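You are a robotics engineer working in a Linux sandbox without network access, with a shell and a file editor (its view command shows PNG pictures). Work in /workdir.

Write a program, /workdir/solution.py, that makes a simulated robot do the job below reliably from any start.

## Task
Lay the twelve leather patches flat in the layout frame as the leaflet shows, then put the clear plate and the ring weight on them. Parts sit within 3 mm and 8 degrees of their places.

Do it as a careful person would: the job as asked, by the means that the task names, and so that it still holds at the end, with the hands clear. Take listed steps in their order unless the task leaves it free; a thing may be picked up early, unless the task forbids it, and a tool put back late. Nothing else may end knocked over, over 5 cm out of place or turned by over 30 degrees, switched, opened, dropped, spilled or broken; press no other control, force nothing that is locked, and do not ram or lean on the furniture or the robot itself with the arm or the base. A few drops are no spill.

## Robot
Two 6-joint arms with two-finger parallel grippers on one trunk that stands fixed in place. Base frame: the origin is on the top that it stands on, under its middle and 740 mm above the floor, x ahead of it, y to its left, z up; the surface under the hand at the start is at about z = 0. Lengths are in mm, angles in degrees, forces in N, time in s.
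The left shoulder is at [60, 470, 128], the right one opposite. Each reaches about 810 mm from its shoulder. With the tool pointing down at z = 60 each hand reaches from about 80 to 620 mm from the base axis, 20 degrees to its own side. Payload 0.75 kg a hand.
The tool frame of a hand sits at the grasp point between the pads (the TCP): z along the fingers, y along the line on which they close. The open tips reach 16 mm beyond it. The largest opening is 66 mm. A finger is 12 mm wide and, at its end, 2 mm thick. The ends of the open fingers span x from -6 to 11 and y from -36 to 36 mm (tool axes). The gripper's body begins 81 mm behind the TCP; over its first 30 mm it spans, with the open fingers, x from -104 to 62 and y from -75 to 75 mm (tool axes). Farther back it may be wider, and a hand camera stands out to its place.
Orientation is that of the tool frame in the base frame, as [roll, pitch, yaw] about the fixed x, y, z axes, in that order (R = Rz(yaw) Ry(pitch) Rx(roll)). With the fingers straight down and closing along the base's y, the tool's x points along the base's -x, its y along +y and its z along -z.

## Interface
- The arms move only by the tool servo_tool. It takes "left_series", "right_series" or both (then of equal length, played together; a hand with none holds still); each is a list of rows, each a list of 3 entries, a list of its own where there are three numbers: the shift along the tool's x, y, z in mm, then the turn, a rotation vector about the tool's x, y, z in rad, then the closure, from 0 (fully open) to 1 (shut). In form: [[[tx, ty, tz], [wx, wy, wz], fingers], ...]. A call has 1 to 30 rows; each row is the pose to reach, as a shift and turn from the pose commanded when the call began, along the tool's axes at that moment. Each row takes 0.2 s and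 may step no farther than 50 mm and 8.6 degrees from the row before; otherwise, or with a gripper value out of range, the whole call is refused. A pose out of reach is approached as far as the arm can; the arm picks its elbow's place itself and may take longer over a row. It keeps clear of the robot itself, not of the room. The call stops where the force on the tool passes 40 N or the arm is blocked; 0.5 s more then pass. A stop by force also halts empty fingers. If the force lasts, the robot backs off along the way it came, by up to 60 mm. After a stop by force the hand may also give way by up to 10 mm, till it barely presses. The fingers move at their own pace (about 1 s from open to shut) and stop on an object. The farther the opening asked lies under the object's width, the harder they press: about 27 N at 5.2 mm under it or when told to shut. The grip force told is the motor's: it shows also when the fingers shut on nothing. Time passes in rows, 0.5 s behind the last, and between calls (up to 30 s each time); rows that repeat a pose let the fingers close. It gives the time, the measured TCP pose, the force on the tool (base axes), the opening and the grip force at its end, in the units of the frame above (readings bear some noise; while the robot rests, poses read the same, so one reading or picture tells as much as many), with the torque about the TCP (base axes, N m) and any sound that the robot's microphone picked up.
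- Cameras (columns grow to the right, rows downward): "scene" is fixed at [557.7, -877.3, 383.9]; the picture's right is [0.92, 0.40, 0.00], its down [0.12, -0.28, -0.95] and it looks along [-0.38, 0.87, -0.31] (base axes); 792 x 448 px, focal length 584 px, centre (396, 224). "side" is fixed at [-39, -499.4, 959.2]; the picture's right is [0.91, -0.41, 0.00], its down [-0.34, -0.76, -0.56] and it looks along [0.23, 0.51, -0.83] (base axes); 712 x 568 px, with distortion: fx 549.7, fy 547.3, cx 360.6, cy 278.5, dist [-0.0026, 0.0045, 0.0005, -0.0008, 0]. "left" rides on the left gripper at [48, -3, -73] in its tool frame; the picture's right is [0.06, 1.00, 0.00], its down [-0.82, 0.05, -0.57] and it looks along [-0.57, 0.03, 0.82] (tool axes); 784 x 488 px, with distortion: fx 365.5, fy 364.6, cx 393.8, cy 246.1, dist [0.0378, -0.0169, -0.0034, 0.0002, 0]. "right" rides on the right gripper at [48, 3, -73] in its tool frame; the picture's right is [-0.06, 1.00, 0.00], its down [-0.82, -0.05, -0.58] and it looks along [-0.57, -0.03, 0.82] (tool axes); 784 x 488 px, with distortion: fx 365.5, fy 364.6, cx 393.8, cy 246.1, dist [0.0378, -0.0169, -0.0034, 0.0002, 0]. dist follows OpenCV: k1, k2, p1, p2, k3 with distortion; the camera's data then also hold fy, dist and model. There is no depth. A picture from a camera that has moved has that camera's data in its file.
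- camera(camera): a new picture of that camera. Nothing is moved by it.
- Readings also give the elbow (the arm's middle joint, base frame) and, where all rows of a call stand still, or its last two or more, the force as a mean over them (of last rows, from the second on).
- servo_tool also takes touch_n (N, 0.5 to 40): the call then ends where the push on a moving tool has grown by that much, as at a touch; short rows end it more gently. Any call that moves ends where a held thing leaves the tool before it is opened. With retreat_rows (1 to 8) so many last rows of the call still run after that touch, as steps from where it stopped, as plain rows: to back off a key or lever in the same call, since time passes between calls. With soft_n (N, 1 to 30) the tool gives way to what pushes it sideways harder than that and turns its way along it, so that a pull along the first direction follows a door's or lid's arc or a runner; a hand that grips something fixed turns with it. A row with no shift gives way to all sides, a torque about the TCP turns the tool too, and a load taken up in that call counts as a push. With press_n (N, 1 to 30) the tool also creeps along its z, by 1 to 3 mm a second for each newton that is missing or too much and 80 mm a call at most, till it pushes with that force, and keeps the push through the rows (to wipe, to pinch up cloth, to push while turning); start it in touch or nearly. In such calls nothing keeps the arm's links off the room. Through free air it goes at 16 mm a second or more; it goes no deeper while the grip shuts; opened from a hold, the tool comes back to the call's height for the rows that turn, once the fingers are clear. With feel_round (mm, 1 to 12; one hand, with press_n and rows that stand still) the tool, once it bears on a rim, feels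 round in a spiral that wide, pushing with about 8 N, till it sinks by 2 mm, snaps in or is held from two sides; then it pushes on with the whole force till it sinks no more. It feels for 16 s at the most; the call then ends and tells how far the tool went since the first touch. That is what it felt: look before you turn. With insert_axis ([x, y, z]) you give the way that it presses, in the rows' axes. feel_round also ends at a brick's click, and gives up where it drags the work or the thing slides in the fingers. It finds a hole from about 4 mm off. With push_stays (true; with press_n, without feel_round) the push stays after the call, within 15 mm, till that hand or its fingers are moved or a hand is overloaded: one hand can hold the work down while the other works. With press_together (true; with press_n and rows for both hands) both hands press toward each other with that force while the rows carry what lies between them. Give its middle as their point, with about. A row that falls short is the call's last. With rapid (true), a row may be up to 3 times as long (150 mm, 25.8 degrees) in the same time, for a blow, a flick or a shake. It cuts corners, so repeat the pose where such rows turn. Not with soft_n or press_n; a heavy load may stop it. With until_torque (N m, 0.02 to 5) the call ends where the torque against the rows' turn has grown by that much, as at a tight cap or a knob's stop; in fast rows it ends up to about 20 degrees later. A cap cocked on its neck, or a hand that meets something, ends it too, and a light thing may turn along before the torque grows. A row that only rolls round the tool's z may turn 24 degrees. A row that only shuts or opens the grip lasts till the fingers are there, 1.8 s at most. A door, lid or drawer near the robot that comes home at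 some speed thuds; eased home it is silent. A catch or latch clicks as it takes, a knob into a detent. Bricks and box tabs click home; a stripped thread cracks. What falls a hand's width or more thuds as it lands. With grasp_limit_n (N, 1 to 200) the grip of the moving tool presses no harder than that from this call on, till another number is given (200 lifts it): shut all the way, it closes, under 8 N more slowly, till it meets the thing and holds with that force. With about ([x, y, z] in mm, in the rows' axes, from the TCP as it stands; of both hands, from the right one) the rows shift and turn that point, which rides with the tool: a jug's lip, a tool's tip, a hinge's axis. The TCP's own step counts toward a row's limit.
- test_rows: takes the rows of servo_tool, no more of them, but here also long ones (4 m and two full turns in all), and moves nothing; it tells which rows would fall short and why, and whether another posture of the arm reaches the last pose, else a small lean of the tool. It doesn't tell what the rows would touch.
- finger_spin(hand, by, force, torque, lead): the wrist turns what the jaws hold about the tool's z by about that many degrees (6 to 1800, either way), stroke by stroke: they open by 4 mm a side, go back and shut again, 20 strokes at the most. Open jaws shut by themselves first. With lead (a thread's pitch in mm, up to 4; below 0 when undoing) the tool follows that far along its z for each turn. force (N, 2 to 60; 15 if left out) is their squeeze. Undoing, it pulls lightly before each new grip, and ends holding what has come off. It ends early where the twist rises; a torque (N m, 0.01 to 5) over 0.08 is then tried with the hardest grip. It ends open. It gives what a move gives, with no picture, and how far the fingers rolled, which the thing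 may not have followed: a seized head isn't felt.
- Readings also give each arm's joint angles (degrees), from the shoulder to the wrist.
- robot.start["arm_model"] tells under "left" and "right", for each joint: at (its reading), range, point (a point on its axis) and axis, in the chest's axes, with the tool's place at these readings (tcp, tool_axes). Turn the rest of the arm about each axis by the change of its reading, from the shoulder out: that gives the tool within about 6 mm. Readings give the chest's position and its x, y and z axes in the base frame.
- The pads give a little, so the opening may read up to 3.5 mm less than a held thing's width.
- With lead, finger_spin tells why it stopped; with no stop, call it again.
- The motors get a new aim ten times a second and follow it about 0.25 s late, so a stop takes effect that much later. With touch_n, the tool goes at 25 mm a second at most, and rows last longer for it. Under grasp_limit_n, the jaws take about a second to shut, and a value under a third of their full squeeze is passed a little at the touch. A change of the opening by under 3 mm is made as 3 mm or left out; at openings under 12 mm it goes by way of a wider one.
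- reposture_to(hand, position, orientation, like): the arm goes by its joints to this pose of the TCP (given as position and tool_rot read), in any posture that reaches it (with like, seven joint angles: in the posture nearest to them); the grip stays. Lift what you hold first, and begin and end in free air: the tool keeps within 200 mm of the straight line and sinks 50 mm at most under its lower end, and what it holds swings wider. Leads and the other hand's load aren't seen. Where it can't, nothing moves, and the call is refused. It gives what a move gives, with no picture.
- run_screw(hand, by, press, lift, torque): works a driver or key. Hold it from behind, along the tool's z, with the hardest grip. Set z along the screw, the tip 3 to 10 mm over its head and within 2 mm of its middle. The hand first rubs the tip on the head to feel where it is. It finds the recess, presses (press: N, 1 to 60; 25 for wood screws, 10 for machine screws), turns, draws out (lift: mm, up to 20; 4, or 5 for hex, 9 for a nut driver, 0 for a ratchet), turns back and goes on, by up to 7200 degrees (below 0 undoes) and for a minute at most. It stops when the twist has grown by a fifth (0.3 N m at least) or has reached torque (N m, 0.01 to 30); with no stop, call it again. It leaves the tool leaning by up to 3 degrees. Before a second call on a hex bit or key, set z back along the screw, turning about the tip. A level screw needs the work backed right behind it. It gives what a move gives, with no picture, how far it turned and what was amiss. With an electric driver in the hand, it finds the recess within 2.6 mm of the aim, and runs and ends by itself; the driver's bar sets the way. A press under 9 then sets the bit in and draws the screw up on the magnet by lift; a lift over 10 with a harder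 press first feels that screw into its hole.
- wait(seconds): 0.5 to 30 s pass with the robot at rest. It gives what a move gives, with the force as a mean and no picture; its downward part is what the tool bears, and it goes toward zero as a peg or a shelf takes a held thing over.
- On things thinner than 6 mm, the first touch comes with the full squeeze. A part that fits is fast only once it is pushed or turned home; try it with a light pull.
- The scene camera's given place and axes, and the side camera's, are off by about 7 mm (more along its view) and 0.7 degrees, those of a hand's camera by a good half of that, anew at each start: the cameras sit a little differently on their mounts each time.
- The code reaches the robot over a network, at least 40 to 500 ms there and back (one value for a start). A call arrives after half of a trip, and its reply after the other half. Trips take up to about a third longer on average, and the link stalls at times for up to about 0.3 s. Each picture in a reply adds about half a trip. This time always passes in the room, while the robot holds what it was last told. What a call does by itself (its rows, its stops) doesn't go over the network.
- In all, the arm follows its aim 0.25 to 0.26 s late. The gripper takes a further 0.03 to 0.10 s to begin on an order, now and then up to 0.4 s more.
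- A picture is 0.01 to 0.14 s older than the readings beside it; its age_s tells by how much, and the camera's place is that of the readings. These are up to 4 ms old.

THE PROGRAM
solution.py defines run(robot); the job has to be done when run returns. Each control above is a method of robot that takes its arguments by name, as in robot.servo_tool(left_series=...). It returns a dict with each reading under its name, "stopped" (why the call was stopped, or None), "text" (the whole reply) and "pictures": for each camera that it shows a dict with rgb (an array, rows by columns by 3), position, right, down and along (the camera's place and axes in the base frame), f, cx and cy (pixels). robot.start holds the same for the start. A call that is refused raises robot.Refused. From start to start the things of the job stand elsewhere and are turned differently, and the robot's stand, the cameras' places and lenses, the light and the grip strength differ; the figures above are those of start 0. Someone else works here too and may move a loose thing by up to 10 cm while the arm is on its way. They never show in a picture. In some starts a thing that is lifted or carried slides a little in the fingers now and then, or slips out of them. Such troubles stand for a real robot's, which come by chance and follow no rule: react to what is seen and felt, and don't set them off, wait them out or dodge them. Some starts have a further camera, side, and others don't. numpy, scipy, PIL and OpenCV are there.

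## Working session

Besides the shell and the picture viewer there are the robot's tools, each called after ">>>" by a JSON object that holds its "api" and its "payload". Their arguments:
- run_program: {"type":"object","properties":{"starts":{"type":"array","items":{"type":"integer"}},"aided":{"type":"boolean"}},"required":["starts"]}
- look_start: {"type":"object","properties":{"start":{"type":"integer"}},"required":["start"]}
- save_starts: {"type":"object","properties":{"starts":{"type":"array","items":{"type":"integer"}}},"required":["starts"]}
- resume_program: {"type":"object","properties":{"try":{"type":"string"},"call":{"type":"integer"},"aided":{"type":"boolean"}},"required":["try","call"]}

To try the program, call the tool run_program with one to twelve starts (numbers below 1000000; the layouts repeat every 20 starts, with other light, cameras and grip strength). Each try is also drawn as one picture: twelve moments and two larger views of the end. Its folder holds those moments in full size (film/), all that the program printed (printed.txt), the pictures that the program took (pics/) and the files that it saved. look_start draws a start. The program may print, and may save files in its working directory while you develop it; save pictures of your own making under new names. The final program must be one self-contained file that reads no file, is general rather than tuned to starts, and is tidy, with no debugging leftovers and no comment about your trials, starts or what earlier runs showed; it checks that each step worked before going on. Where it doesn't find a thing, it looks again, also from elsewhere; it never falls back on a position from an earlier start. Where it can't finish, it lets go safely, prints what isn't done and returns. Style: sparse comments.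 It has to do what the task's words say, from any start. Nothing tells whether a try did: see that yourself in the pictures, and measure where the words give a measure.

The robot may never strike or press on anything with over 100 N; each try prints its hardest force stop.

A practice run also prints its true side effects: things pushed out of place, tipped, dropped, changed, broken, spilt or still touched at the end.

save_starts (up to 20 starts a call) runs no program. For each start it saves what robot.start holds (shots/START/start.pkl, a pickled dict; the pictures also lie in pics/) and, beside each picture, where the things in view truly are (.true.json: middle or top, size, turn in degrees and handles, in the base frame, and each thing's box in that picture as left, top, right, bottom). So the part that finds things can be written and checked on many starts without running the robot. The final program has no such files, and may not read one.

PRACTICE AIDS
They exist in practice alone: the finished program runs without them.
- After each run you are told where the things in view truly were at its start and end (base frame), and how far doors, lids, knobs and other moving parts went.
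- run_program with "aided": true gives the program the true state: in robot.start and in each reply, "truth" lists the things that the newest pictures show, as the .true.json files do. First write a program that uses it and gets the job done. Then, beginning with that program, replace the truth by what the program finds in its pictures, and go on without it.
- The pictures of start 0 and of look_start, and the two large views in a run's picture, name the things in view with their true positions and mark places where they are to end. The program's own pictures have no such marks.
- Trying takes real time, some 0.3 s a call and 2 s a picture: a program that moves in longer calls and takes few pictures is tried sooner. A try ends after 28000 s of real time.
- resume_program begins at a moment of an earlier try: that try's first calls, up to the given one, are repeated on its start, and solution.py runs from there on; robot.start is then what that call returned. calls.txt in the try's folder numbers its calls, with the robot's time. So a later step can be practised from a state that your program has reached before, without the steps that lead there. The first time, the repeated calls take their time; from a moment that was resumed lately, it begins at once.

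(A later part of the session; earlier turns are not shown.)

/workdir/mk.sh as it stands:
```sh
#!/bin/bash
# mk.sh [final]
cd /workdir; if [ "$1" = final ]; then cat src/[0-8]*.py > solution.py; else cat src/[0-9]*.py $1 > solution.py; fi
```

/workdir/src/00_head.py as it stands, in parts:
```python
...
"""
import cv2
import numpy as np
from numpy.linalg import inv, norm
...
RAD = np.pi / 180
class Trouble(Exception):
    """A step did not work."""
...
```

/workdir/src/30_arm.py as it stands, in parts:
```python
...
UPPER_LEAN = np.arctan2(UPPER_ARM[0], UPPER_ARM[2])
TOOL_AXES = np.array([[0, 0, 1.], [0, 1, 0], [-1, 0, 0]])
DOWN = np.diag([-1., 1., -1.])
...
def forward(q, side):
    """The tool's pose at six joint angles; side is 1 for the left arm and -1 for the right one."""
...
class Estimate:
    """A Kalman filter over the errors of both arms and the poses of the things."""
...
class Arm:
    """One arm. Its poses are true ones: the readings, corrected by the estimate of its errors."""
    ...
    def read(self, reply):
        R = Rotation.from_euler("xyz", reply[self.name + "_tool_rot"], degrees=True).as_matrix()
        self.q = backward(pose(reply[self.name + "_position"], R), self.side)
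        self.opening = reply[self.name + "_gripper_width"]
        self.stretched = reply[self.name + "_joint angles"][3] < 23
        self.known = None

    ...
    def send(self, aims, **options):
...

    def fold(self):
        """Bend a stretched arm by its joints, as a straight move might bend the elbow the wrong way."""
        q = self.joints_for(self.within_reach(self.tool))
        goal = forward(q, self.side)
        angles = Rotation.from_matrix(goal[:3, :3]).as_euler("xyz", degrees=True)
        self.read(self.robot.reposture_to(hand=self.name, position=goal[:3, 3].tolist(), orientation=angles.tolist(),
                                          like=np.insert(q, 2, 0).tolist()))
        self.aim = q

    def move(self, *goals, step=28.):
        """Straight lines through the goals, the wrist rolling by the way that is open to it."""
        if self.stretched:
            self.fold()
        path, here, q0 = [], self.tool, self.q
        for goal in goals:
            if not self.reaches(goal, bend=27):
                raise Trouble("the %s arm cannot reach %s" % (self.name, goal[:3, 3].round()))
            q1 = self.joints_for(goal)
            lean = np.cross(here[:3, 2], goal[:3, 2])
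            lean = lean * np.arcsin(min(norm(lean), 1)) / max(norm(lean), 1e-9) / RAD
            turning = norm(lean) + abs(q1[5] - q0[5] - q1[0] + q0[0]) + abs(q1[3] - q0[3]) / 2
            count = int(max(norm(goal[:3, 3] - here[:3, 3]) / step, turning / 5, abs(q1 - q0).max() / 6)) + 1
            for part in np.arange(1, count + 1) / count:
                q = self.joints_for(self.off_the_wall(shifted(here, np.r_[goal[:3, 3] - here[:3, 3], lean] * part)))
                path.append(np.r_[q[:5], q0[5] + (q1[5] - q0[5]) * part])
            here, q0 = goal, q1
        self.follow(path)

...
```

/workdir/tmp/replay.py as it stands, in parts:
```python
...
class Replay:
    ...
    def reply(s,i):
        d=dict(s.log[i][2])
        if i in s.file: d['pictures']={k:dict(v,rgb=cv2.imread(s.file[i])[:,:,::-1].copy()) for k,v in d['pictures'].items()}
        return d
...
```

```bash
cd /workdir && cat src/40_job.py src/90_debug.py
```

```text
# ---------------------------------------------------------------- the job

CARRY_Z = 46.


def hand_pose(tips, yaw=0., pitch=0.):
    """The tool pointing down with its fingertips there; a pitch below 0 makes the camera look more steeply."""
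    return pose(tips, turn([0, 0, yaw]) @ turn([0, -pitch, 0]) @ DOWN) @ pose(-TIPS)


def tips_of(T):
    return carry(T, TIPS)


def at_height(T, z):
    return raised(T, z - tips_of(T)[2])


def room_inside(polygon, points):
    """How far each point lies inside a counter-clockwise convex polygon; below 0 when outside."""
    return np.min([(points - a) @ (unit(b - a)[::-1] * [-1, 1]) for a, b in sides(polygon)], 0)


def patch_grips(patch):
    """Ways to hold a patch by two opposite edges: (cost, tool pose in the patch's frame, width)."""
    edges, grips = sides(patch.corners), []
    for flat in range(4):
        (a, b), (c, d) = edges[flat], edges[flat - 2]
        near, far = unit(b - a)[::-1] * [1, -1], unit(d - c)[::-1] * [1, -1]
        wedge = np.arccos(-near @ far) / RAD
        if flat not in (2, 3):
            continue
        ends = np.array([near * (a @ near), -near * (c @ far) / (-near @ far)])
        width = norm(ends[0] - ends[1]) + 5 * np.tan(wedge * RAD)
        for sign in (1, -1):
            yaw = np.arctan2(-sign * near[0], sign * near[1]) / RAD
            cost = wedge + 4 * max(width - 56, 0) + abs(yaw) / 8
            grips.append((cost, hand_pose([*ends.mean(0), 0], yaw), width))
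    return sorted(grips, key=lambda grip: grip[0])


class Job:
    def __init__(self, robot):
        self.robot = robot
        self.patches = [Patch(column, row) for column in range(4) for row in range(3)]
        self.frame = Frame(self.patches)
        self.estimate = Estimate([self.frame, *self.patches])
        self.arms = [Arm(robot, name, self.estimate) for name in ("right", "left")]
        self.pedestals = []

    def sight(self, view, thing, reaches=(10, 4, 3)):
        """Follow a thing from where it should be. Gives its pose as this picture shows it, or None."""
        doubt = self.estimate.expect(view.arm, thing)[1]
        seen = track(view, thing, thing.pose, doubt, reaches)
        if not seen or seen.agree < .7 or seen.share < .15:
            return None
        if seen.shift @ inv(doubt) @ seen.shift > 30:
            self.estimate.loosen(thing, 10, 5)
        return self.accept(view, thing, seen)

    def accept(self, view, thing, seen):
        local = inv(view.camera) @ seen.pose
        self.estimate.learn(view.arm, thing, seen)
        return view.camera @ local

    def discover(self, view, thing, z, centre, radius):
        is_frame = thing is self.frame
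        yaws, scales = (range(-36, 37, 3), (.92, .96, 1, 1.04, 1.08)) if is_frame else (range(0, 360, 6), (1,))
        doubt = spread(6, 8, 3, 3) if is_frame else spread(3, 2, .5, 4)
        trials = [track(view, thing, T, doubt, (16, 8, 4, 3) if is_frame else (6, 3, 3))
                  for score, T in search(view, thing, z, centre, radius, yaws, scales) if score > (.5 if is_frame else 1.3)]
        seen = max([t for t in trials if t and t.share > (.25 if is_frame else .75)], key=lambda t: t.agree, default=None)
        if not seen or seen.agree < .75:
            return None
        self.estimate.put(thing, level([*seen.pose[:2, 3], z], yaw_of(seen.pose)), spread(50, .2, .05, 20))
        return self.accept(view, thing, seen)

    def see(self, view, thing):
        return next((T for T in [self.sight(view, thing)] if T is not None), None) if thing.pose is not None else None

    def see_frame(self, view):
        T = self.see(view, self.frame)
        if T is None:
            centre = (280, 20) if self.frame.pose is None else self.frame.pose[:2, 3]
            T = self.discover(view, self.frame, 0, centre, 140)
        if T is None:
            raise Trouble("frame not seen")
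        return T

    def travel(self, arm, goal):
        here = arm.tool
        low = [raised(T, max(0, CARRY_Z - tips_of(T)[2])) for T in (here, goal)]
        arm.move(*([low[0]] if tips_of(here)[2] < CARRY_Z - 5 else []), low[1], *([goal] if tips_of(goal)[2] < CARRY_Z else []))

    def park(self, arm):
        self.travel(arm, hand_pose([280, 300 * arm.side, 130]))

    def use(self, arm):
        for other in self.arms:
            if other is not arm and other.tool[1, 3] * other.side < 260:
                self.park(other)

    def survey(self, arm):
        self.use(arm)
        arm.mount, fit = find_mount([self.robot.start["pictures"][arm.name]], arm)
        self.travel(arm, arm.within_reach(hand_pose([290, 20, 150], 0, -15)))
        view = arm.look()
        arm.wood = view.wood()
        self.see_frame(view)
        for place, yaw, pitch in (((-10, 0, 70), 0, 0), ((0, 110 * arm.side, 90), -50 * arm.side, 0)):
            self.travel(arm, arm.within_reach(hand_pose(carry(self.frame.pose, place), yaw, pitch)))
            self.see_frame(arm.look())
        for x in (240, 320):
            self.travel(arm, hand_pose([x, 310 * arm.side, 150], 0, -10))
            view = arm.look()
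            for patch in self.patches:
                if patch.pose is None and self.discover(view, patch, PEDESTAL_Z, (x, 310 * arm.side), 180) is not None:
                    self.pedestals.append(patch.pose[:2, 3])

    def measure_hold(self, view, thing, hold, doubt):
        arm = view.arm
        seen = track(view, thing, arm.tool @ hold, doubt, (16, 8, 4, 3))
        if not seen or seen.agree < .6:
            raise Trouble("not held")
        return inv(arm.tool) @ seen.pose

    def pick(self, arm, patch, grip, width):
        arm.closure = max(0., 1 - (width + 14) / FULL_OPENING)
        self.travel(arm, arm.off_the_wall(at_height(patch.pose @ grip, CARRY_Z + 4)))
        view = arm.look()
        T = self.sight(view, patch)
        if T is None:
            T = self.discover(view, patch, patch.pose[2, 3], patch.pose[:2, 3], 110)
        if T is None:
            raise Trouble("patch not seen")
        T = patch.pose
        goal = arm.off_the_wall(raised(T @ grip, -.8 if T[2, 3] > 12 else .5))
        arm.move(raised(goal, 10), step=12.)
        arm.settle(raised(goal, 10), 1.5, 2.5, 1.5)
        arm.settle(goal, 1., .6, 1.)
        arm.grip(0, grasp_limit_n=12)
        hold = inv(arm.tool) @ T
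        arm.move(at_height(arm.tool, CARRY_Z), step=12.)
        return self.measure_hold(arm.look(), patch, hold, spread(2, 1.5, 3, 5))

    def release(self, arm, opening):
        arm.grip(opening)
        arm.move(raised(arm.tool, 8), at_height(arm.tool, CARRY_Z + 4), step=12.)

    def lay(self, arm, patch, hold, width):
        self.travel(arm, at_height(self.frame.pose @ patch.seat @ inv(hold), CARRY_Z))
        for attempt in range(4):
            view = arm.look()
            hold = self.measure_hold(view, patch, hold, spread(.5, .3, .5, .7))
            view.hide_thing(patch, arm.tool @ hold)
            seat = self.see_frame(view) @ patch.seat
            goal = seat @ inv(hold)
            goal = raised(goal, seat[2, 3] + 3.6 - min(tips_of(goal)[2], seat[2, 3]))
            miss = shift_between(arm.tool @ hold, goal @ hold)
            print("   miss", miss)
            if norm(miss[:2]) < .55 and abs(miss[2]) < 1.2 and abs(miss[5]) < .6:
                break
            if attempt == 0:
                arm.move(raised(goal, 7), step=12.)
                arm.settle(raised(goal, 7), 1.2, 2.5, 1.5, point=hold[:3, 3])
            arm.settle(goal, .35, .9, .35, point=hold[:3, 3])
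        self.release(arm, width + 3)
        patch.laid = True
        view = arm.look()
        seat = self.see_frame(view) @ patch.seat
        seen = track(view, patch, seat, spread(1, .5, 1.5, 2), (6, 3, 3))
        print("   laid", seen.agree, shift_between(pose(), inv(seat) @ seen.pose),
              room_inside(patch.cell, carry(patch.seat @ inv(seat) @ seen.pose, patch.hull())[:, :2]).min())
        patch.pose = None

    def relay_spot(self):
        spots = np.array([[x, y] for x in range(40, 470, 10) for y in range(-130, 140, 10)], float)
        room = [-room_inside(self.frame.corners, carry(inv(self.frame.pose), np.c_[spots, np.zeros(len(spots))])[:, :2]) - 50,
                norm(spots, axis=1) - 115, *[norm(spots - p, axis=1) - 100 for p in self.pedestals],
                *[560 - norm(spots - SHOULDER[:2] * [1, side], axis=1) for side in (1, -1)]]
        return spots[np.argmax(np.min(room, 0))]

    def do_patch(self, patch):
        while not patch.laid:
            seat = self.frame.pose @ patch.seat
            grips = patch_grips(patch)
            options = [(arm, g, w) for c, g, w in grips for arm in self.arms if arm.reaches(patch.pose @ g)]
            direct = [o for o in options if o[0].reaches(raised(seat @ o[1], 30))]
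            arm, grip, width = (direct or options)[0]
            print(patch.name, arm.name, "direct" if direct else "relay", round(width, 1))
            self.use(arm)
            hold = self.pick(arm, patch, grip, width)
            print("   hold", shift_between(pose(), grip @ hold), arm.opening)
            if direct:
                self.lay(arm, patch, hold, width)
            else:
                goal = level([*self.relay_spot(), 0], yaw_of(seat)) @ inv(hold)
                goal = raised(goal, 1 - min(tips_of(goal)[2], 0))
                self.travel(arm, raised(goal, 10))
                arm.settle(goal, 3, .9, 3)
                T = arm.tool @ hold
                self.release(arm, width + 12)
                self.estimate.put(patch, level([*T[:2, 3], 0], yaw_of(T)), spread(2, .2, .05, 3))


def run(robot):
    job = Job(robot)
    for arm in job.arms:
        job.survey(arm)
    print([None if p.pose is None else p.pose[:2, 3].round() for p in job.patches])
    for patch in job.patches:
        job.do_patch(patch)
    arm = job.arms[1]
    job.use(arm)
    for x, z in ((0, 120), (0, 60), (50, 60)):
        job.travel(arm, hand_pose(carry(job.frame.pose, [x, 0, z]), 0, -10))
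        job.see_frame(arm.look())
    job.park(arm)


# ================= debug wrapper
import pickle, traceback
np.set_printoptions(precision=2, suppress=True, linewidth=200)
_run = run
class _Log:
    def __init__(s, robot):
        s.r, s.start, s.Refused, s.log, s.n = robot, robot.start, robot.Refused, [], 0
        s.log.append(('start', None, s.strip(robot.start)))
    def strip(s, d):
        d = dict(d); d['pictures'] = {k: {a: b for a, b in v.items() if a != 'rgb'} for k, v in d.get('pictures', {}).items()}; d.pop('text', None)
        return d
    def __getattr__(s, name):
        def f(**kw):
            d = getattr(s.r, name)(**kw); s.n += 1; s.log.append((name, kw, s.strip(d)))
            if name == 'camera': print('      [pic %d]' % s.n)
            elif name != 'servo_tool': print('      [call %d] %s %s' % (s.n, name, d.get('stopped')))
            elif d.get('stopped'): print('      [call %d] %s' % (s.n, d['stopped']))
            return d
        return f
_settle = Arm.settle
def _s(self, goal, *a, **k):
    n = self.robot.n; ok = _settle(self, goal, *a, **k); p = pose(k.get('point', TIPS))
    print('      settle', ok, self.robot.n - n, shift_between(self.tool @ p, goal @ p)); return ok
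Arm.settle = _s
def run(robot):
    L = _Log(robot)
    try: _run(L)
    except Exception: traceback.print_exc(file=__import__('sys').stdout)
    finally: pickle.dump(L.log, open('log.pkl', 'wb'))
```

```bash
cd /workdir && cat tmp/e7.py; ls runs; cat runs/019*/printed.txt | head -80; cat tmp/replay.py; cat tmp/core.py
```

```text
def _run(robot):
    S={}
    def at(line,bend,out=0):
        q=np.array([64,line-bend/2,11.23+bend,0,0,64]); q[4]=180-q[1]-q[2]
        T=forward(q,-1); w=T[:3,3]-T[:3,2]*HAND-SHOULDER*[1,-1,1]
        return pose(unit(w)*out)@T
    def show(tag,r):
        print(tag,r['right_joint angles'][1:6],r['right_position'],(r['stopped'] or '')[:60]); return r['right_joint angles'][3]
    def sync(T):
        r=robot.r.reposture_to(hand='right',position=T[:3,3].tolist(),orientation=Rotation.from_matrix(T[:3,:3]).as_euler('xyz',degrees=True).tolist()); S['A']=T
        return show('     sync',r)
    def go(tag,Ts):
        rows=[inv(S['A'])@T for T in Ts]
        r=robot.servo_tool(right_series=[[T[:3,3].tolist(),(turn_of(T[:3,:3])*RAD).tolist(),0] for T in rows])
        S['A']=Ts[-1]
        return show(tag,r)
    for k in range(12):
        if sync(at(49,6))>11.2:
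            go('     up',[at(52,3),at(55,0),at(55,0),at(51,0),at(47,0),at(47,5),at(47,8)])
            if sync(at(49,6))>11.2: continue
        step,out=((2,0),(4,0),(3,1.5))[k%3]
        go('DOWN %s %s'%(step,out),[at(49,0,out)]*3+[at(49+step*i,0,out) for i in (1,2)]+[at(49+step*2+i,b) for i,b in ((2,4),(3,8))])
002_start1
003_start0
004_start0
005_start0
006_start0
007_start0
008_start4
009_start4
010_start4
011_start4
012_start4
013_start4
014_start0
014_start4
015_start0
015_start4
016_start4
017_start4
018_start4
019_start4
     sync [54.2, 0.0, 5.0, 0.0, 123.2] [290.8, 4.7, 209.3] 
DOWN 2 0 [61.2, 0.0, 2.4, 0.0, 117.8] [303.6, 29.3, 154.1] 
     sync [54.9, 0.0, 5.2, 0.0, 122.9] [291.6, 5.9, 202.3] 
DOWN 4 0 [57.0, 0.0, 9.9, 0.1, 113.7] [304.9, 31.2, 159.7] 
     sync [51.5, 0.0, 11.8, 0.0, 119.3] [292.4, 7.4, 203.1] 
     up [45.5, 0.0, 20.0, 0.1, 117.5] [287.2, -4.4, 220.9] 
     sync [46.1, 0.0, 18.3, 0.1, 117.0] [289.6, 0.3, 223.1] 
     sync [46.2, 0.0, 18.2, 0.1, 116.6] [290.3, 1.9, 222.7] 
     up [46.2, 0.0, 18.5, 0.1, 118.4] [286.1, -3.6, 221.8] 
     sync [46.0, 0.0, 18.7, 0.1, 116.8] [288.4, 0.8, 222.4] 
     sync [46.0, 0.0, 18.6, 0.1, 116.7] [288.5, 1.0, 222.4] 
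     up [50.1, 0.0, 14.0, 0.1, 119.2] [290.2, 3.8, 206.2] 
     sync [48.7, 0.0, 17.7, 0.1, 116.8] [291.1, 5.3, 202.3] 
     sync [48.5, 0.0, 18.0, 0.1, 116.6] [291.1, 5.2, 202.5] 
     up [46.4, 0.0, 18.3, 0.1, 118.3] [288.0, -3.7, 220.3] 
     sync [46.3, 0.0, 18.6, 0.1, 116.4] [290.8, 2.1, 219.6] 
     sync [46.3, 0.0, 18.6, 0.1, 116.2] [290.9, 2.4, 219.2] 
     up [45.8, 0.0, 19.1, 0.1, 118.2] [286.9, -4.7, 222.3] 
     sync [45.7, 0.0, 19.0, 0.1, 116.3] [290.0, 0.8, 223.3] 
     sync [46.3, 0.0, 17.9, 0.1, 116.6] [290.5, 2.1, 222.7] 
     up [45.9, 0.0, 19.4, 0.1, 117.9] [286.6, -3.6, 220.6] 
     sync [46.2, 0.0, 18.2, 0.1, 116.9] [289.1, 0.9, 223.1] 
     sync [46.3, 0.0, 18.0, 0.1, 116.9] [289.3, 1.2, 222.9] 
     up [45.6, 0.0, 19.9, 0.1, 117.6] [286.7, -3.8, 220.7] 
     sync [46.2, 0.0, 18.1, 0.1, 116.7] [289.8, 1.7, 222.7] 
     sync [46.4, 0.0, 17.9, 0.1, 116.7] [290.0, 2.1, 222.6] 
     up [46.3, 0.0, 18.5, 0.1, 118.0] [287.5, -2.6, 221.2] 
     sync [46.2, 0.0, 18.9, 0.1, 116.7] [289.4, 0.7, 220.0] 
     sync [46.2, 0.0, 18.6, 0.1, 116.6] [289.7, 1.2, 221.0] 
     up [46.4, 0.0, 17.9, 0.1, 118.7] [287.3, -4.4, 222.0] 
     sync [46.4, 0.0, 17.7, 0.1, 117.2] [289.9, 0.6, 223.0] 
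     sync [46.5, 0.0, 17.7, 0.1, 117.2] [290.1, 0.9, 222.6] 
     up [45.1, 0.0, 20.8, 0.1, 117.2] [287.0, -4.8, 220.8] 
     sync [45.6, 0.0, 19.2, 0.1, 116.4] [289.4, 0.1, 223.1] 
# usage: exec after core; Replay(run_dir) acts as robot
import glob,pickle,os,re
class Done(BaseException): pass
class Replay:
    class Refused(Exception): pass
    def __init__(s,d):
        s.d=sorted(glob.glob('/workdir/runs/%03d_*'%d))[-1] if isinstance(d,int) else glob.glob('/workdir/runs/'+d+'*')[0]
        s.log=pickle.load(open(s.d+'/log.pkl','rb')); s.n=0
        files=[f for f in sorted(glob.glob(s.d+'/pics/*.png'),key=lambda f:int(os.path.basename(f).split('_')[0])) if not os.path.basename(f).startswith('000_')]
        cams=[i for i,l in enumerate(s.log) if l[0]=='camera']
        s.file=dict(zip(cams,files))
        s.start=dict(s.log[0][2]); s.start['pictures']={k:dict(v,rgb=cv2.imread(s.d+'/pics/000_%s.png'%k)[:,:,::-1].copy()) for k,v in s.start['pictures'].items()}
        s.last=s.start
    def reply(s,i):
        d=dict(s.log[i][2])
        if i in s.file: d['pictures']={k:dict(v,rgb=cv2.imread(s.file[i])[:,:,::-1].copy()) for k,v in d['pictures'].items()}
        return d
    def camera(s,camera):
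        if s.n+1>=len(s.log): raise Done()
        while s.log[s.n+1][0]!='camera':
            s.n+=1; s.last=s.log[s.n][2]; s.skipped(s.last)
            if s.n+1>=len(s.log): raise Done()
        s.n+=1
        if s.log[s.n][1]['camera']!=camera: print('REPLAY DIVERGED at',s.n); raise Done()
        return s.reply(s.n)
    def skipped(s,r): pass
    def servo_tool(s,**kw):
        if s.n+1>=len(s.log): raise Done()
        if s.log[s.n+1][0]!='camera': s.n+=1; s.last=s.log[s.n][2]
        return dict(s.last,stopped=s.last.get('stopped'))
    wait=reposture_to=servo_tool
import glob,pickle,time
for _f in sorted(glob.glob('/workdir/src/[0-3]*.py')): exec(compile(open(_f).read(),_f,'exec'))
np.set_printoptions(precision=2,suppress=True,linewidth=180)
class R0:
    def __init__(s,st): s.start=st
def draw(view,*ss):
    im=np.clip(view.rgb[:,:,::-1]*170,0,255).astype(np.uint8); im[view.free==0]=im[view.free==0]//2+np.uint8([40,0,0])
    for s in ss:
        if s is None: continue
        for p,g in zip(*s.debug[:2]): cv2.circle(im,tuple((p*4).round().astype(int)),6,(0,255,0) if g>.5 else (255,0,255),-1,cv2.LINE_AA,2)
    return im
def sheet(ims,cols,sc,out='/workdir/tmp/a.jpg'):
    ims=[cv2.resize(i,None,fx=sc,fy=sc,interpolation=cv2.INTER_AREA) for i in ims]
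    while len(ims)%cols: ims.append(ims[0]*0)
    cv2.imwrite(out,np.vstack([np.hstack(ims[i:i+cols]) for i in range(0,len(ims),cols)]))
```

```bash
cd /workdir && python3 -c "
import pickle,numpy as np
np.set_printoptions(precision=1,suppress=True,linewidth=200)
for s in range(20):
    d=pickle.load(open(f'shots/{s}/start.pkl','rb'))
    print(s,d['right_position'],d['right_tool_rot'],d['right_joint angles'],'|',d['left_position'],d['left_joint angles'], list(d['pictures']))
print(d['arm_model'])
"
```

```text
0 [299.2, -470.0, 205.3] [-179.9, -0.5, -179.8] [0.1, -22.2, 0.0, 116.6, -0.1, 86.1, -0.2] | [306.6, 390.4, 316.7] [17.8, -16.4, 0.0, 90.2, 0.1, 106.7, 17.8] ['scene', 'right', 'left', 'side']
1 [290.0, 3.4, 225.6] [-179.7, -0.2, -179.9] [64.1, 48.0, 0.0, 14.0, 0.1, 118.4, 64.0] | [284.3, 307.6, 358.1] [35.9, -10.2, 0.0, 75.7, 0.0, 114.9, 35.8] ['scene', 'right', 'left', 'side']
2 [395.9, -469.4, 204.5] [179.9, -0.6, -179.8] [0.1, -3.8, 0.0, 99.0, 0.1, 85.4, -0.2] | [376.5, 416.8, 306.2] [9.5, -5.2, 0.0, 81.0, 0.1, 104.8, 9.4] ['scene', 'right', 'left', 'side']
3 [395.9, -470.2, 204.4] [-179.9, -0.6, 179.9] [0.0, -3.9, 0.0, 99.1, -0.1, 85.4, 0.1] | [339.8, 477.7, 344.8] [-1.6, -10.7, 0.0, 79.0, 0.0, 112.2, -1.6] ['scene', 'right', 'left', 'side']
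4 [290.1, 3.5, 224.8] [-179.5, -0.2, -180.0] [64.1, 49.4, 0.0, 11.2, 0.0, 119.9, 64.0] | [324.0, 347.9, 327.7] [24.9, -9.8, 0.0, 81.7, 0.0, 108.7, 24.7] ['scene', 'right', 'left', 'side']
5 [395.9, -469.4, 204.8] [179.9, -0.5, 179.9] [0.1, -3.9, 0.0, 99.0, 0.1, 85.4, 0.1] | [325.4, 469.9, 309.8] [-0.1, -15.5, 0.0, 90.7, 0.0, 105.4, -0.2] ['scene', 'right', 'left', 'side']
6 [299.3, -470.2, 205.8] [-179.9, -0.3, 179.9] [0.0, -22.3, 0.0, 116.6, -0.1, 86.0, 0.1] | [328.1, 382.6, 333.1] [18.1, -11.1, 0.0, 81.8, 0.0, 109.8, 18.0] ['scene', 'right', 'left', 'side']
7 [395.7, -470.6, 204.4] [-179.9, -0.6, 179.8] [0.0, -3.9, 0.0, 99.1, -0.1, 85.4, 0.1] | [274.5, 351.1, 283.2] [29.0, -20.4, 0.0, 100.2, 0.0, 100.6, 29.0] ['scene', 'right', 'left', 'side']
8 [290.2, 0.5, 225.0] [-179.5, -0.4, -179.9] [63.9, 44.9, 0.0, 20.3, 0.1, 115.5, 63.8] | [314.0, 485.0, 271.6] [-3.3, -18.9, 0.0, 101.2, -0.1, 98.3, -3.3] ['scene', 'right', 'left', 'side']
9 [289.7, 2.4, 224.1] [-179.3, -0.3, -180.0] [64.1, 46.7, 0.0, 16.8, 0.0, 117.2, 64.0] | [285.4, 388.8, 276.4] [19.8, -21.6, 0.0, 102.5, 0.1, 99.5, 19.6] ['scene', 'right', 'left', 'side']
10 [395.9, -470.1, 204.3] [-179.9, -0.6, -179.8] [0.0, -3.8, 0.0, 99.1, -0.1, 85.5, -0.2] | [286.6, 426.9, 355.3] [10.7, -19.0, 0.0, 84.6, 0.1, 114.8, 10.6] ['scene', 'right', 'left', 'side']
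11 [290.8, 2.2, 228.1] [-179.8, 0.0, 180.0] [64.0, 47.7, 0.0, 14.1, 0.0, 118.4, 63.9] | [345.0, 431.5, 273.9] [7.7, -12.7, 0.0, 95.1, 0.0, 98.2, 7.6] ['scene', 'right', 'left', 'side']
12 [288.7, -18.6, 224.8] [-179.2, -0.5, -179.9] [63.1, 35.3, 0.0, 38.0, 0.1, 107.6, 62.9] | [370.6, 339.2, 255.1] [22.9, -3.7, 0.0, 89.2, -0.1, 95.2, 22.7] ['scene', 'right', 'left', 'side']
13 [290.2, 0.2, 224.2] [-179.4, -0.4, -179.9] [63.9, 44.7, 0.0, 20.8, 0.2, 115.3, 63.8] | [275.7, 428.9, 341.2] [10.9, -22.0, 0.0, 90.0, -0.1, 112.5, 10.7] ['scene', 'right', 'left', 'side']
14 [395.7, -469.5, 204.5] [180.0, -0.6, -179.9] [0.1, -3.9, 0.0, 99.1, 0.0, 85.5, -0.1] | [312.6, 441.4, 322.7] [6.5, -17.0, 0.0, 89.5, 0.0, 107.9, 6.5] ['scene', 'right', 'left', 'side']
15 [395.7, -470.0, 204.7] [-179.8, -0.6, -180.0] [0.1, -3.9, 0.0, 99.1, -0.2, 85.4, 0.1] | [274.2, 316.6, 340.8] [35.7, -14.1, 0.0, 83.2, -0.1, 111.4, 35.5] ['scene', 'right', 'left', 'side']
16 [289.8, 2.7, 224.2] [-179.3, -0.3, 180.0] [64.1, 47.4, 0.0, 15.4, 0.0, 117.9, 64.0] | [305.8, 373.4, 251.7] [21.5, -17.7, 0.0, 104.0, 0.0, 94.0, 21.4] ['scene', 'right', 'left', 'side']
17 [395.8, -470.1, 204.8] [-179.9, -0.6, -179.9] [0.0, -3.9, 0.0, 99.1, -0.1, 85.5, -0.1] | [366.8, 410.4, 249.1] [11.1, -8.5, 0.0, 95.5, -0.1, 93.5, 11.0] ['scene', 'right', 'left', 'side']
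18 [395.6, -470.3, 204.3] [-179.9, -0.6, -179.8] [0.0, -3.9, 0.0, 99.1, -0.1, 85.4, -0.2] | [303.2, 289.0, 272.6] [36.7, -9.9, 0.0, 92.5, -0.1, 97.8, 36.6] ['scene', 'right', 'left', 'side']
19 [395.9, -470.3, 204.3] [-179.9, -0.6, -179.8] [0.0, -3.9, 0.0, 99.1, -0.1, 85.4, -0.2] | [347.1, 360.4, 299.8] [20.9, -8.1, 0.0, 85.3, 0.0, 103.4, 20.8] ['scene', 'right', 'left', 'side']
{'left': {'at': [20.91, -8.08, 0.0, 85.33, -0.03, 103.35, 20.85], 'range': [[-175.0, 175.0], [-104.0, 70.0], [0.0, 0.0], [2.0, 178.0], [-175.0, 175.0], [-105.0, 126.0], [-175.0, 175.0]], 'point': [[60.0, 470.0, -48.0], [60.0, 470.0, 0.0], [60.0, 470.0, 0.0], [75.7, 464.0, 305.4], [257.9, 394.4, 349.6], [349.0, 359.6, 371.6], [348.0, 360.0, 266.9]], 'axis': [[0.0, 0.0, -1.0], [0.3569, 0.9342, 0.0], [0.0, 0.0, 0.0], [0.3569, 0.9342, 0.0], [-0.9111, 0.3481, -0.2207], [0.3567, 0.9342, 0.0006], [0.0097, -0.0043, 0.9999]], 'slides': [False, False, False, False, False, False, False], 'tcp': [347.2, 360.5, 171.9], 'tool_axes': [[-1.0, 0.0001, 0.0089], [0.0001, 1.0, 0.0043], [-0.0089, 0.0043, -1.0]]}, 'right': {'at': [0.03, -3.86, 0.0, 99.06, -0.11, 85.44, -0.2], 'range': [[-175.0, 175.0], [-104.0, 70.0], [0.0, 0.0], [2.0, 178.0], [-175.0, 175.0], [-105.0, 126.0], [-175.0, 175.0]], 'point': [[60.0, -470.0, -48.0], [60.0, -470.0, 0.0], [60.0, -470.0, 0.0], [99.2, -470.0, 303.4], [298.4, -469.9, 285.3], [398.0, -469.8, 276.2], [396.8, -470.0, 171.5]], 'axis': [[0.0, 0.0, 1.0], [-0.0005, 1.0, 0.0], [0.0, 0.0, 0.0], [-0.0005, 1.0, 0.0], [0.9959, 0.0005, -0.0906], [-0.0007, 1.0, -0.0019], [-0.0112, -0.0019, -0.9999]], 'slides': [False, False, False, False, False, False, False], 'tcp': [395.8, -470.2, 76.5], 'tool_axes': [[-0.9999, -0.0033, 0.0104], [-0.0033, 1.0, -0.0019], [-0.0104, -0.0019, -0.9999]]}}
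```

```bash
cd /workdir && for r in 014_start4 015_start4 016_start4 017_start4 018_start4; do echo == $r; head -30 runs/$r/printed.txt | cut -c1-220; head -12 runs/$r/calls.txt | cut -c1-250; done; ls tmp/*.py
```

```text
== 014_start4
      [call 1] reposture_to t: 1.4
left_position: [323.9, 347.9, 327.7]
left_tool_rot: [179.9, -0.5, 180.0]
left_contact_force: [0.2, 1.1, -0.5]
left_ft_torque: [-0.02, -0.04, 0.04]
left_gripper_width: 65.9
left_gripper_force: 0.1
left_joint angles: [24.8, -9.8, 0.0, 81.7, 0.1, 108.7, 24.7]
left_elbow: [67.2, 467.0, 434.0]
rig
new [2, 12, 11, 4, 11, 11, 5, 2, 7, 5, 3, 3, 1, 5] 5.857142857142857 rms [0.71 1.01 1.74 0.3  0.32 0.13] max [2.07 3.13 4.68 0.82 1.12 0.37] first [1.35 0.88 1.23 0.26 0.2  0.22]
[[-0.09  0.49 -0.1   0.64 -0.   -0.4 ]
 [ 0.08  0.01  0.2   0.13  0.06  0.16]]
grip [ 0.   -0.6   0.1  -0.22 -0.01 -0.  ]
grip [ 0.1 -0.2  0.2 -0.  -0.  -0. ]
grip [ 0.2  -0.2   0.3  -0.09 -0.05 -0.  ]
grip [ 0.  -0.4  0.1 -0.  -0.   0. ]
grip [ 0.1  -0.2   0.2  -0.09 -0.05 -0.  ]
grip [-0.  -0.1  0.1 -0.  -0.  -0. ]
grip [ 0.1  -0.2  -0.   -0.09 -0.05 -0.  ]
grip [-0.1 -0.   0.  -0.  -0.   0. ]
old [8, 3, 7, 18, 17, 21, 7, 5, 1, 24, 5, 12, 12, 4] 10.285714285714286 rms [0.68 0.93 1.65 0.27 0.21 0.15] max [2.12 2.69 4.89 0.75 0.61 0.46] first [1.15 0.7  2.88 0.21 0.27 0.21]
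1 1.4 s reposture_to
2 4.6 s servo_tool
3 6.8 s servo_tool
4 8.8 s servo_tool
5 9.8 s servo_tool
6 10.5 s servo_tool
7 11.3 s servo_tool
8 13.2 s servo_tool
9 16.6 s servo_tool
10 17.6 s servo_tool
11 18.4 s servo_tool
12 19.2 s servo_tool
== 015_start4
      [call 1] reposture_to None
      [call 2] stopped in row 17 (right hand): the arm was blocked; the commanded pose is now the measured one
Traceback (most recent call last):
  File "solution.py", line 1005, in run
    try: _run(L)
         ~~~~^^^
  File "solution.py", line 1020, in _run
    a=job.arms[0]; a.move(hand_pose([280,-300,150]))
                   ~~~~~~^^^^^^^^^^^^^^^^^^^^^^^^^^^
  File "solution.py", line 729, in move
    self.follow(path)
    ~~~~~~~~~~~^^^^^^
  File "solution.py", line 698, in follow
    self.send(aims[i:i + 30])
    ~~~~~~~~~^^^^^^^^^^^^^^^^
  File "solution.py", line 1015, in send
    return _send(self,aims,**k)
  File "solution.py", line 685, in send
    raise Trouble("%s arm: %s" % (self.name, reply["stopped"]))
<run_path>.Trouble: right arm: stopped in row 17 (right hand): the arm was blocked; the commanded pose is now the measured one
1 1.5 s reposture_to
2 6.0 s servo_tool
== 016_start4
Traceback (most recent call last):
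  File "solution.py", line 1005, in run
    try: _run(L)
         ~~~~^^^
  File "solution.py", line 1010, in _run
    job = Job(robot); a=job.arms[0]
  File "solution.py", line 806, in __init__
    self.arms = [Arm(robot, name, self.estimate) for name in ("right", "left")]
                 ~~~^^^^^^^^^^^^^^^^^^^^^^^^^^^^
  File "solution.py", line 617, in __init__
    picture = robot.start["pictures"][name]
              ~~~~~~~~~~~~~~~~~~~~~~~^^^^^^
KeyError: 'right'
1 1.5 s reposture_to
== 017_start4
start 1.5 [64.1, 53.8, 0.0, 1.9, 0.0, 126.6, 64.0] [286.2, -4.9, 226.7] None 
      [call 1] reposture_to None
rep [64. 15. 70.  0. 95. 64.] 2.8 [64.1, 53.8, 0.0, 1.9, -0.1, 126.6, 63.9] [286.4, -5.0, 226.9] None 
t: 2.8
left_position: [323.9, 348.0, 327.7]
left_tool_rot: [179.9, -0.5, 180.0]
left_contact_force: [-0.4, 0.2, -0.7]
left_ft_torque: [-0.02, -0.07, 0.04]
left_gripper_width: 65.9
left_gripper_force: 0.0
left_joint angles: [24.8, -9.8, 0.0, 81.7, 0.1, 108.7, 24.7]
left_elbow: [67.2, 467.0, 434.0]
right_position: [286.4, -5.0, 226.9]
right_tool_rot: [-177.9, -0.8, -180.0]
right_contact_force: [2.6, 4.4, 3.3]
right_ft_torque: [0.13, -0.01, 0.02]
right_gripper_width: 65.9
right_gripper_force: 0.0
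right_joint angles: [64.1, 53.8, 0.0, 1.9, -0.1, 126.6, 63.9]
right_elbow: [181.0, -220.8, 257.0]
chest position: [-0.0, -0.2, 128.1]
chest axes: [[1.0, 0.0, 0.0], [0.0, 1.0, 0.0], [0.0, 0.0, 1.0]]
      [call 2] stopped in row 1 (right hand): the arm was blocked; the commanded pose is now the measured one
  servo 4.0 [64.1, 53.8, 0.0, 1.8, 0.1, 126.6, 64.0] [285.7, -4.8, 227.1] stopped in row 1 (right hand): the arm was blocked; the commanded pose is now the measured one 
      [call 3] reposture_to None
rep [ 64.  45.  20.   0. 115.  64.] 5.2 [64.1, 54.0, 0.0, 3.2, 0.0, 123.6, 63.9] [290.6, 4.0, 219.0] None 
  out 5.9 [64.1, 54.1, 0.0, 7.9, 0.0, 121.1, 64.0] [292.8, 8.6, 197.1] None 
      [call 5] reposture_to None
rep [64. 15. 70.  0. 95. 64.] 7.9 [64.1, 53.2, 0.0, 1.9, 0.0, 126.6, 63.9] [285.6, -6.1, 232.3] None 
      [call 6] stopped in row 1 (right hand): the arm was blocked; the commanded pose is now the measured one
1 1.5 s reposture_to
2 2.8 s reposture_to
3 4.0 s servo_tool
4 5.2 s reposture_to
5 5.9 s servo_tool
6 7.9 s reposture_to
7 9.2 s servo_tool
8 10.3 s reposture_to
9 11.1 s servo_tool
10 12.2 s servo_tool
11 13.4 s reposture_to
12 14.7 s servo_tool
== 018_start4
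DOWN 2 1 [53.0, 0.0, 9.6, 0.0, 119.9] [293.3, 9.2, 199.7] 
 up [40.3, 0.0, 29.5, 0.1, 112.7] [285.5, -9.9, 222.5] 
DOWN 3.5 1 [47.3, 0.0, 41.9, 0.1, 94.0] [302.8, 23.0, 92.1] 
Traceback (most recent call last):
  File "solution.py", line 1005, in run
    try: _run(L)
         ~~~~^^^
  File "solution.py", line 1029, in _run
    go('',[at(55,20),at(52,15)])
    ~~^^^^^^^^^^^^^^^^^^^^^^^^^^
  File "solution.py", line 1018, in go
    r=robot.servo_tool(right_series=[[T[:3,3].tolist(),(turn_of(T[:3,:3])*RAD).tolist(),0] for T in rows])
  File "solution.py", line 992, in f
    d = getattr(s.r, name)(**kw); s.n += 1; s.log.append((name, kw, s.strip(d)))
Refused: row 1 steps farther than a row can; nothing moved
1 1.5 s reposture_to
2 2.8 s servo_tool
3 4.2 s servo_tool
4 5.0 s servo_tool
5 5.7 s servo_tool
6 6.7 s servo_tool
7 8.1 s servo_tool
8 10.4 s servo_tool
tmp/arm_old.py
tmp/ba.py
tmp/ba2.py
tmp/ba3.py
tmp/ba4.py
tmp/core.py
tmp/e5.py
tmp/e6.py
tmp/e7.py
tmp/enh.py
tmp/fing.py
tmp/fv.py
tmp/mont.py
tmp/plot.py
tmp/replay.py
tmp/sheet.py
tmp/t1.py
tmp/t10.py
tmp/t11.py
tmp/t12.py
tmp/t2.py
tmp/t3.py
tmp/t4.py
tmp/t5.py
tmp/t6.py
tmp/t7.py
tmp/t8.py
tmp/t9.py
tmp/v1.py
```

```bash
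cd /workdir && python3 - <<'E'
import re
s=open('src/30_arm.py').read()
a=s.index('    def fold(self):'); b=s.index('    def move(self')
s=s[:a]+'''    def go_to(self, q):
        """Set the aim anew, in absolute terms."""
        goal = forward(q, self.side)
        angles = Rotation.from_matrix(goal[:3, :3]).as_euler("xyz", degrees=True)
        self.read(self.robot.reposture_to(hand=self.name, position=goal[:3, 3].tolist(), orientation=angles.tolist()))
        self.aim = q

    def fold(self):
        """Bend a stretched arm. Its elbow gives way in the right direction only while it is lowered briskly."""
        swing, slant, roll = self.q[0], self.q[1] + (self.q[2] - STRAIGHT) / 2, self.q[5]

        def posture(lower, bend):
            lift, elbow = slant + lower - bend / 2, STRAIGHT + bend
            return np.array([swing, lift, elbow, 0, 180 - lift - elbow, roll])

        for attempt in range(10):
            with suppress(Trouble):
                if self.elbow < STRAIGHT + 2:
                    self.send([posture(0, 0)] * min(attempt, 4) + [posture(4, 0), posture(8, 3), posture(9, 8)])
                    self.go_to(posture(8, 8))
                if self.elbow > STRAIGHT + 1:
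                    self.send([posture(4, 12), posture(6, 24), posture(6, 34)])
            if self.elbow > STRAIGHT + 15:
                return
            self.go_to(posture(0, 6))
        raise Trouble("the %s arm stays stretched" % self.name)

'''+s[b:]
s=s.replace('''        self.stretched = reply[self.name + "_joint angles"][3] < 23
''','''        self.elbow = reply[self.name + "_joint angles"][3]
''').replace('''        if self.stretched:
            self.fold()
        path''','''        path''').replace('''TOOL_AXES = ''','''STRAIGHT = UPPER_LEAN / RAD
TOOL_AXES = ''',1)
open('src/30_arm.py','w').write(s)
s=open('src/00_head.py').read()
s=s.replace('import cv2\n','from contextlib import suppress\n\nimport cv2\n')
open('src/00_head.py','w').write(s)
E
cat > tmp/e8.py <<'E'

_read=Arm.read
def _r(self,r):
    _read(self,r)
    if self.name=='right': print('   ',r['right_joint angles'][1:6],r['right_position'],(r.get('stopped') or '')[:60])
Arm.read=_r
def _run(robot):
    a=Arm(robot,'right',Estimate([]))
    a.fold(); a.go_to(a.aim); print('OK',a.elbow,robot.n)
E
./mk.sh tmp/e8.py
```

```text
(no output)
```

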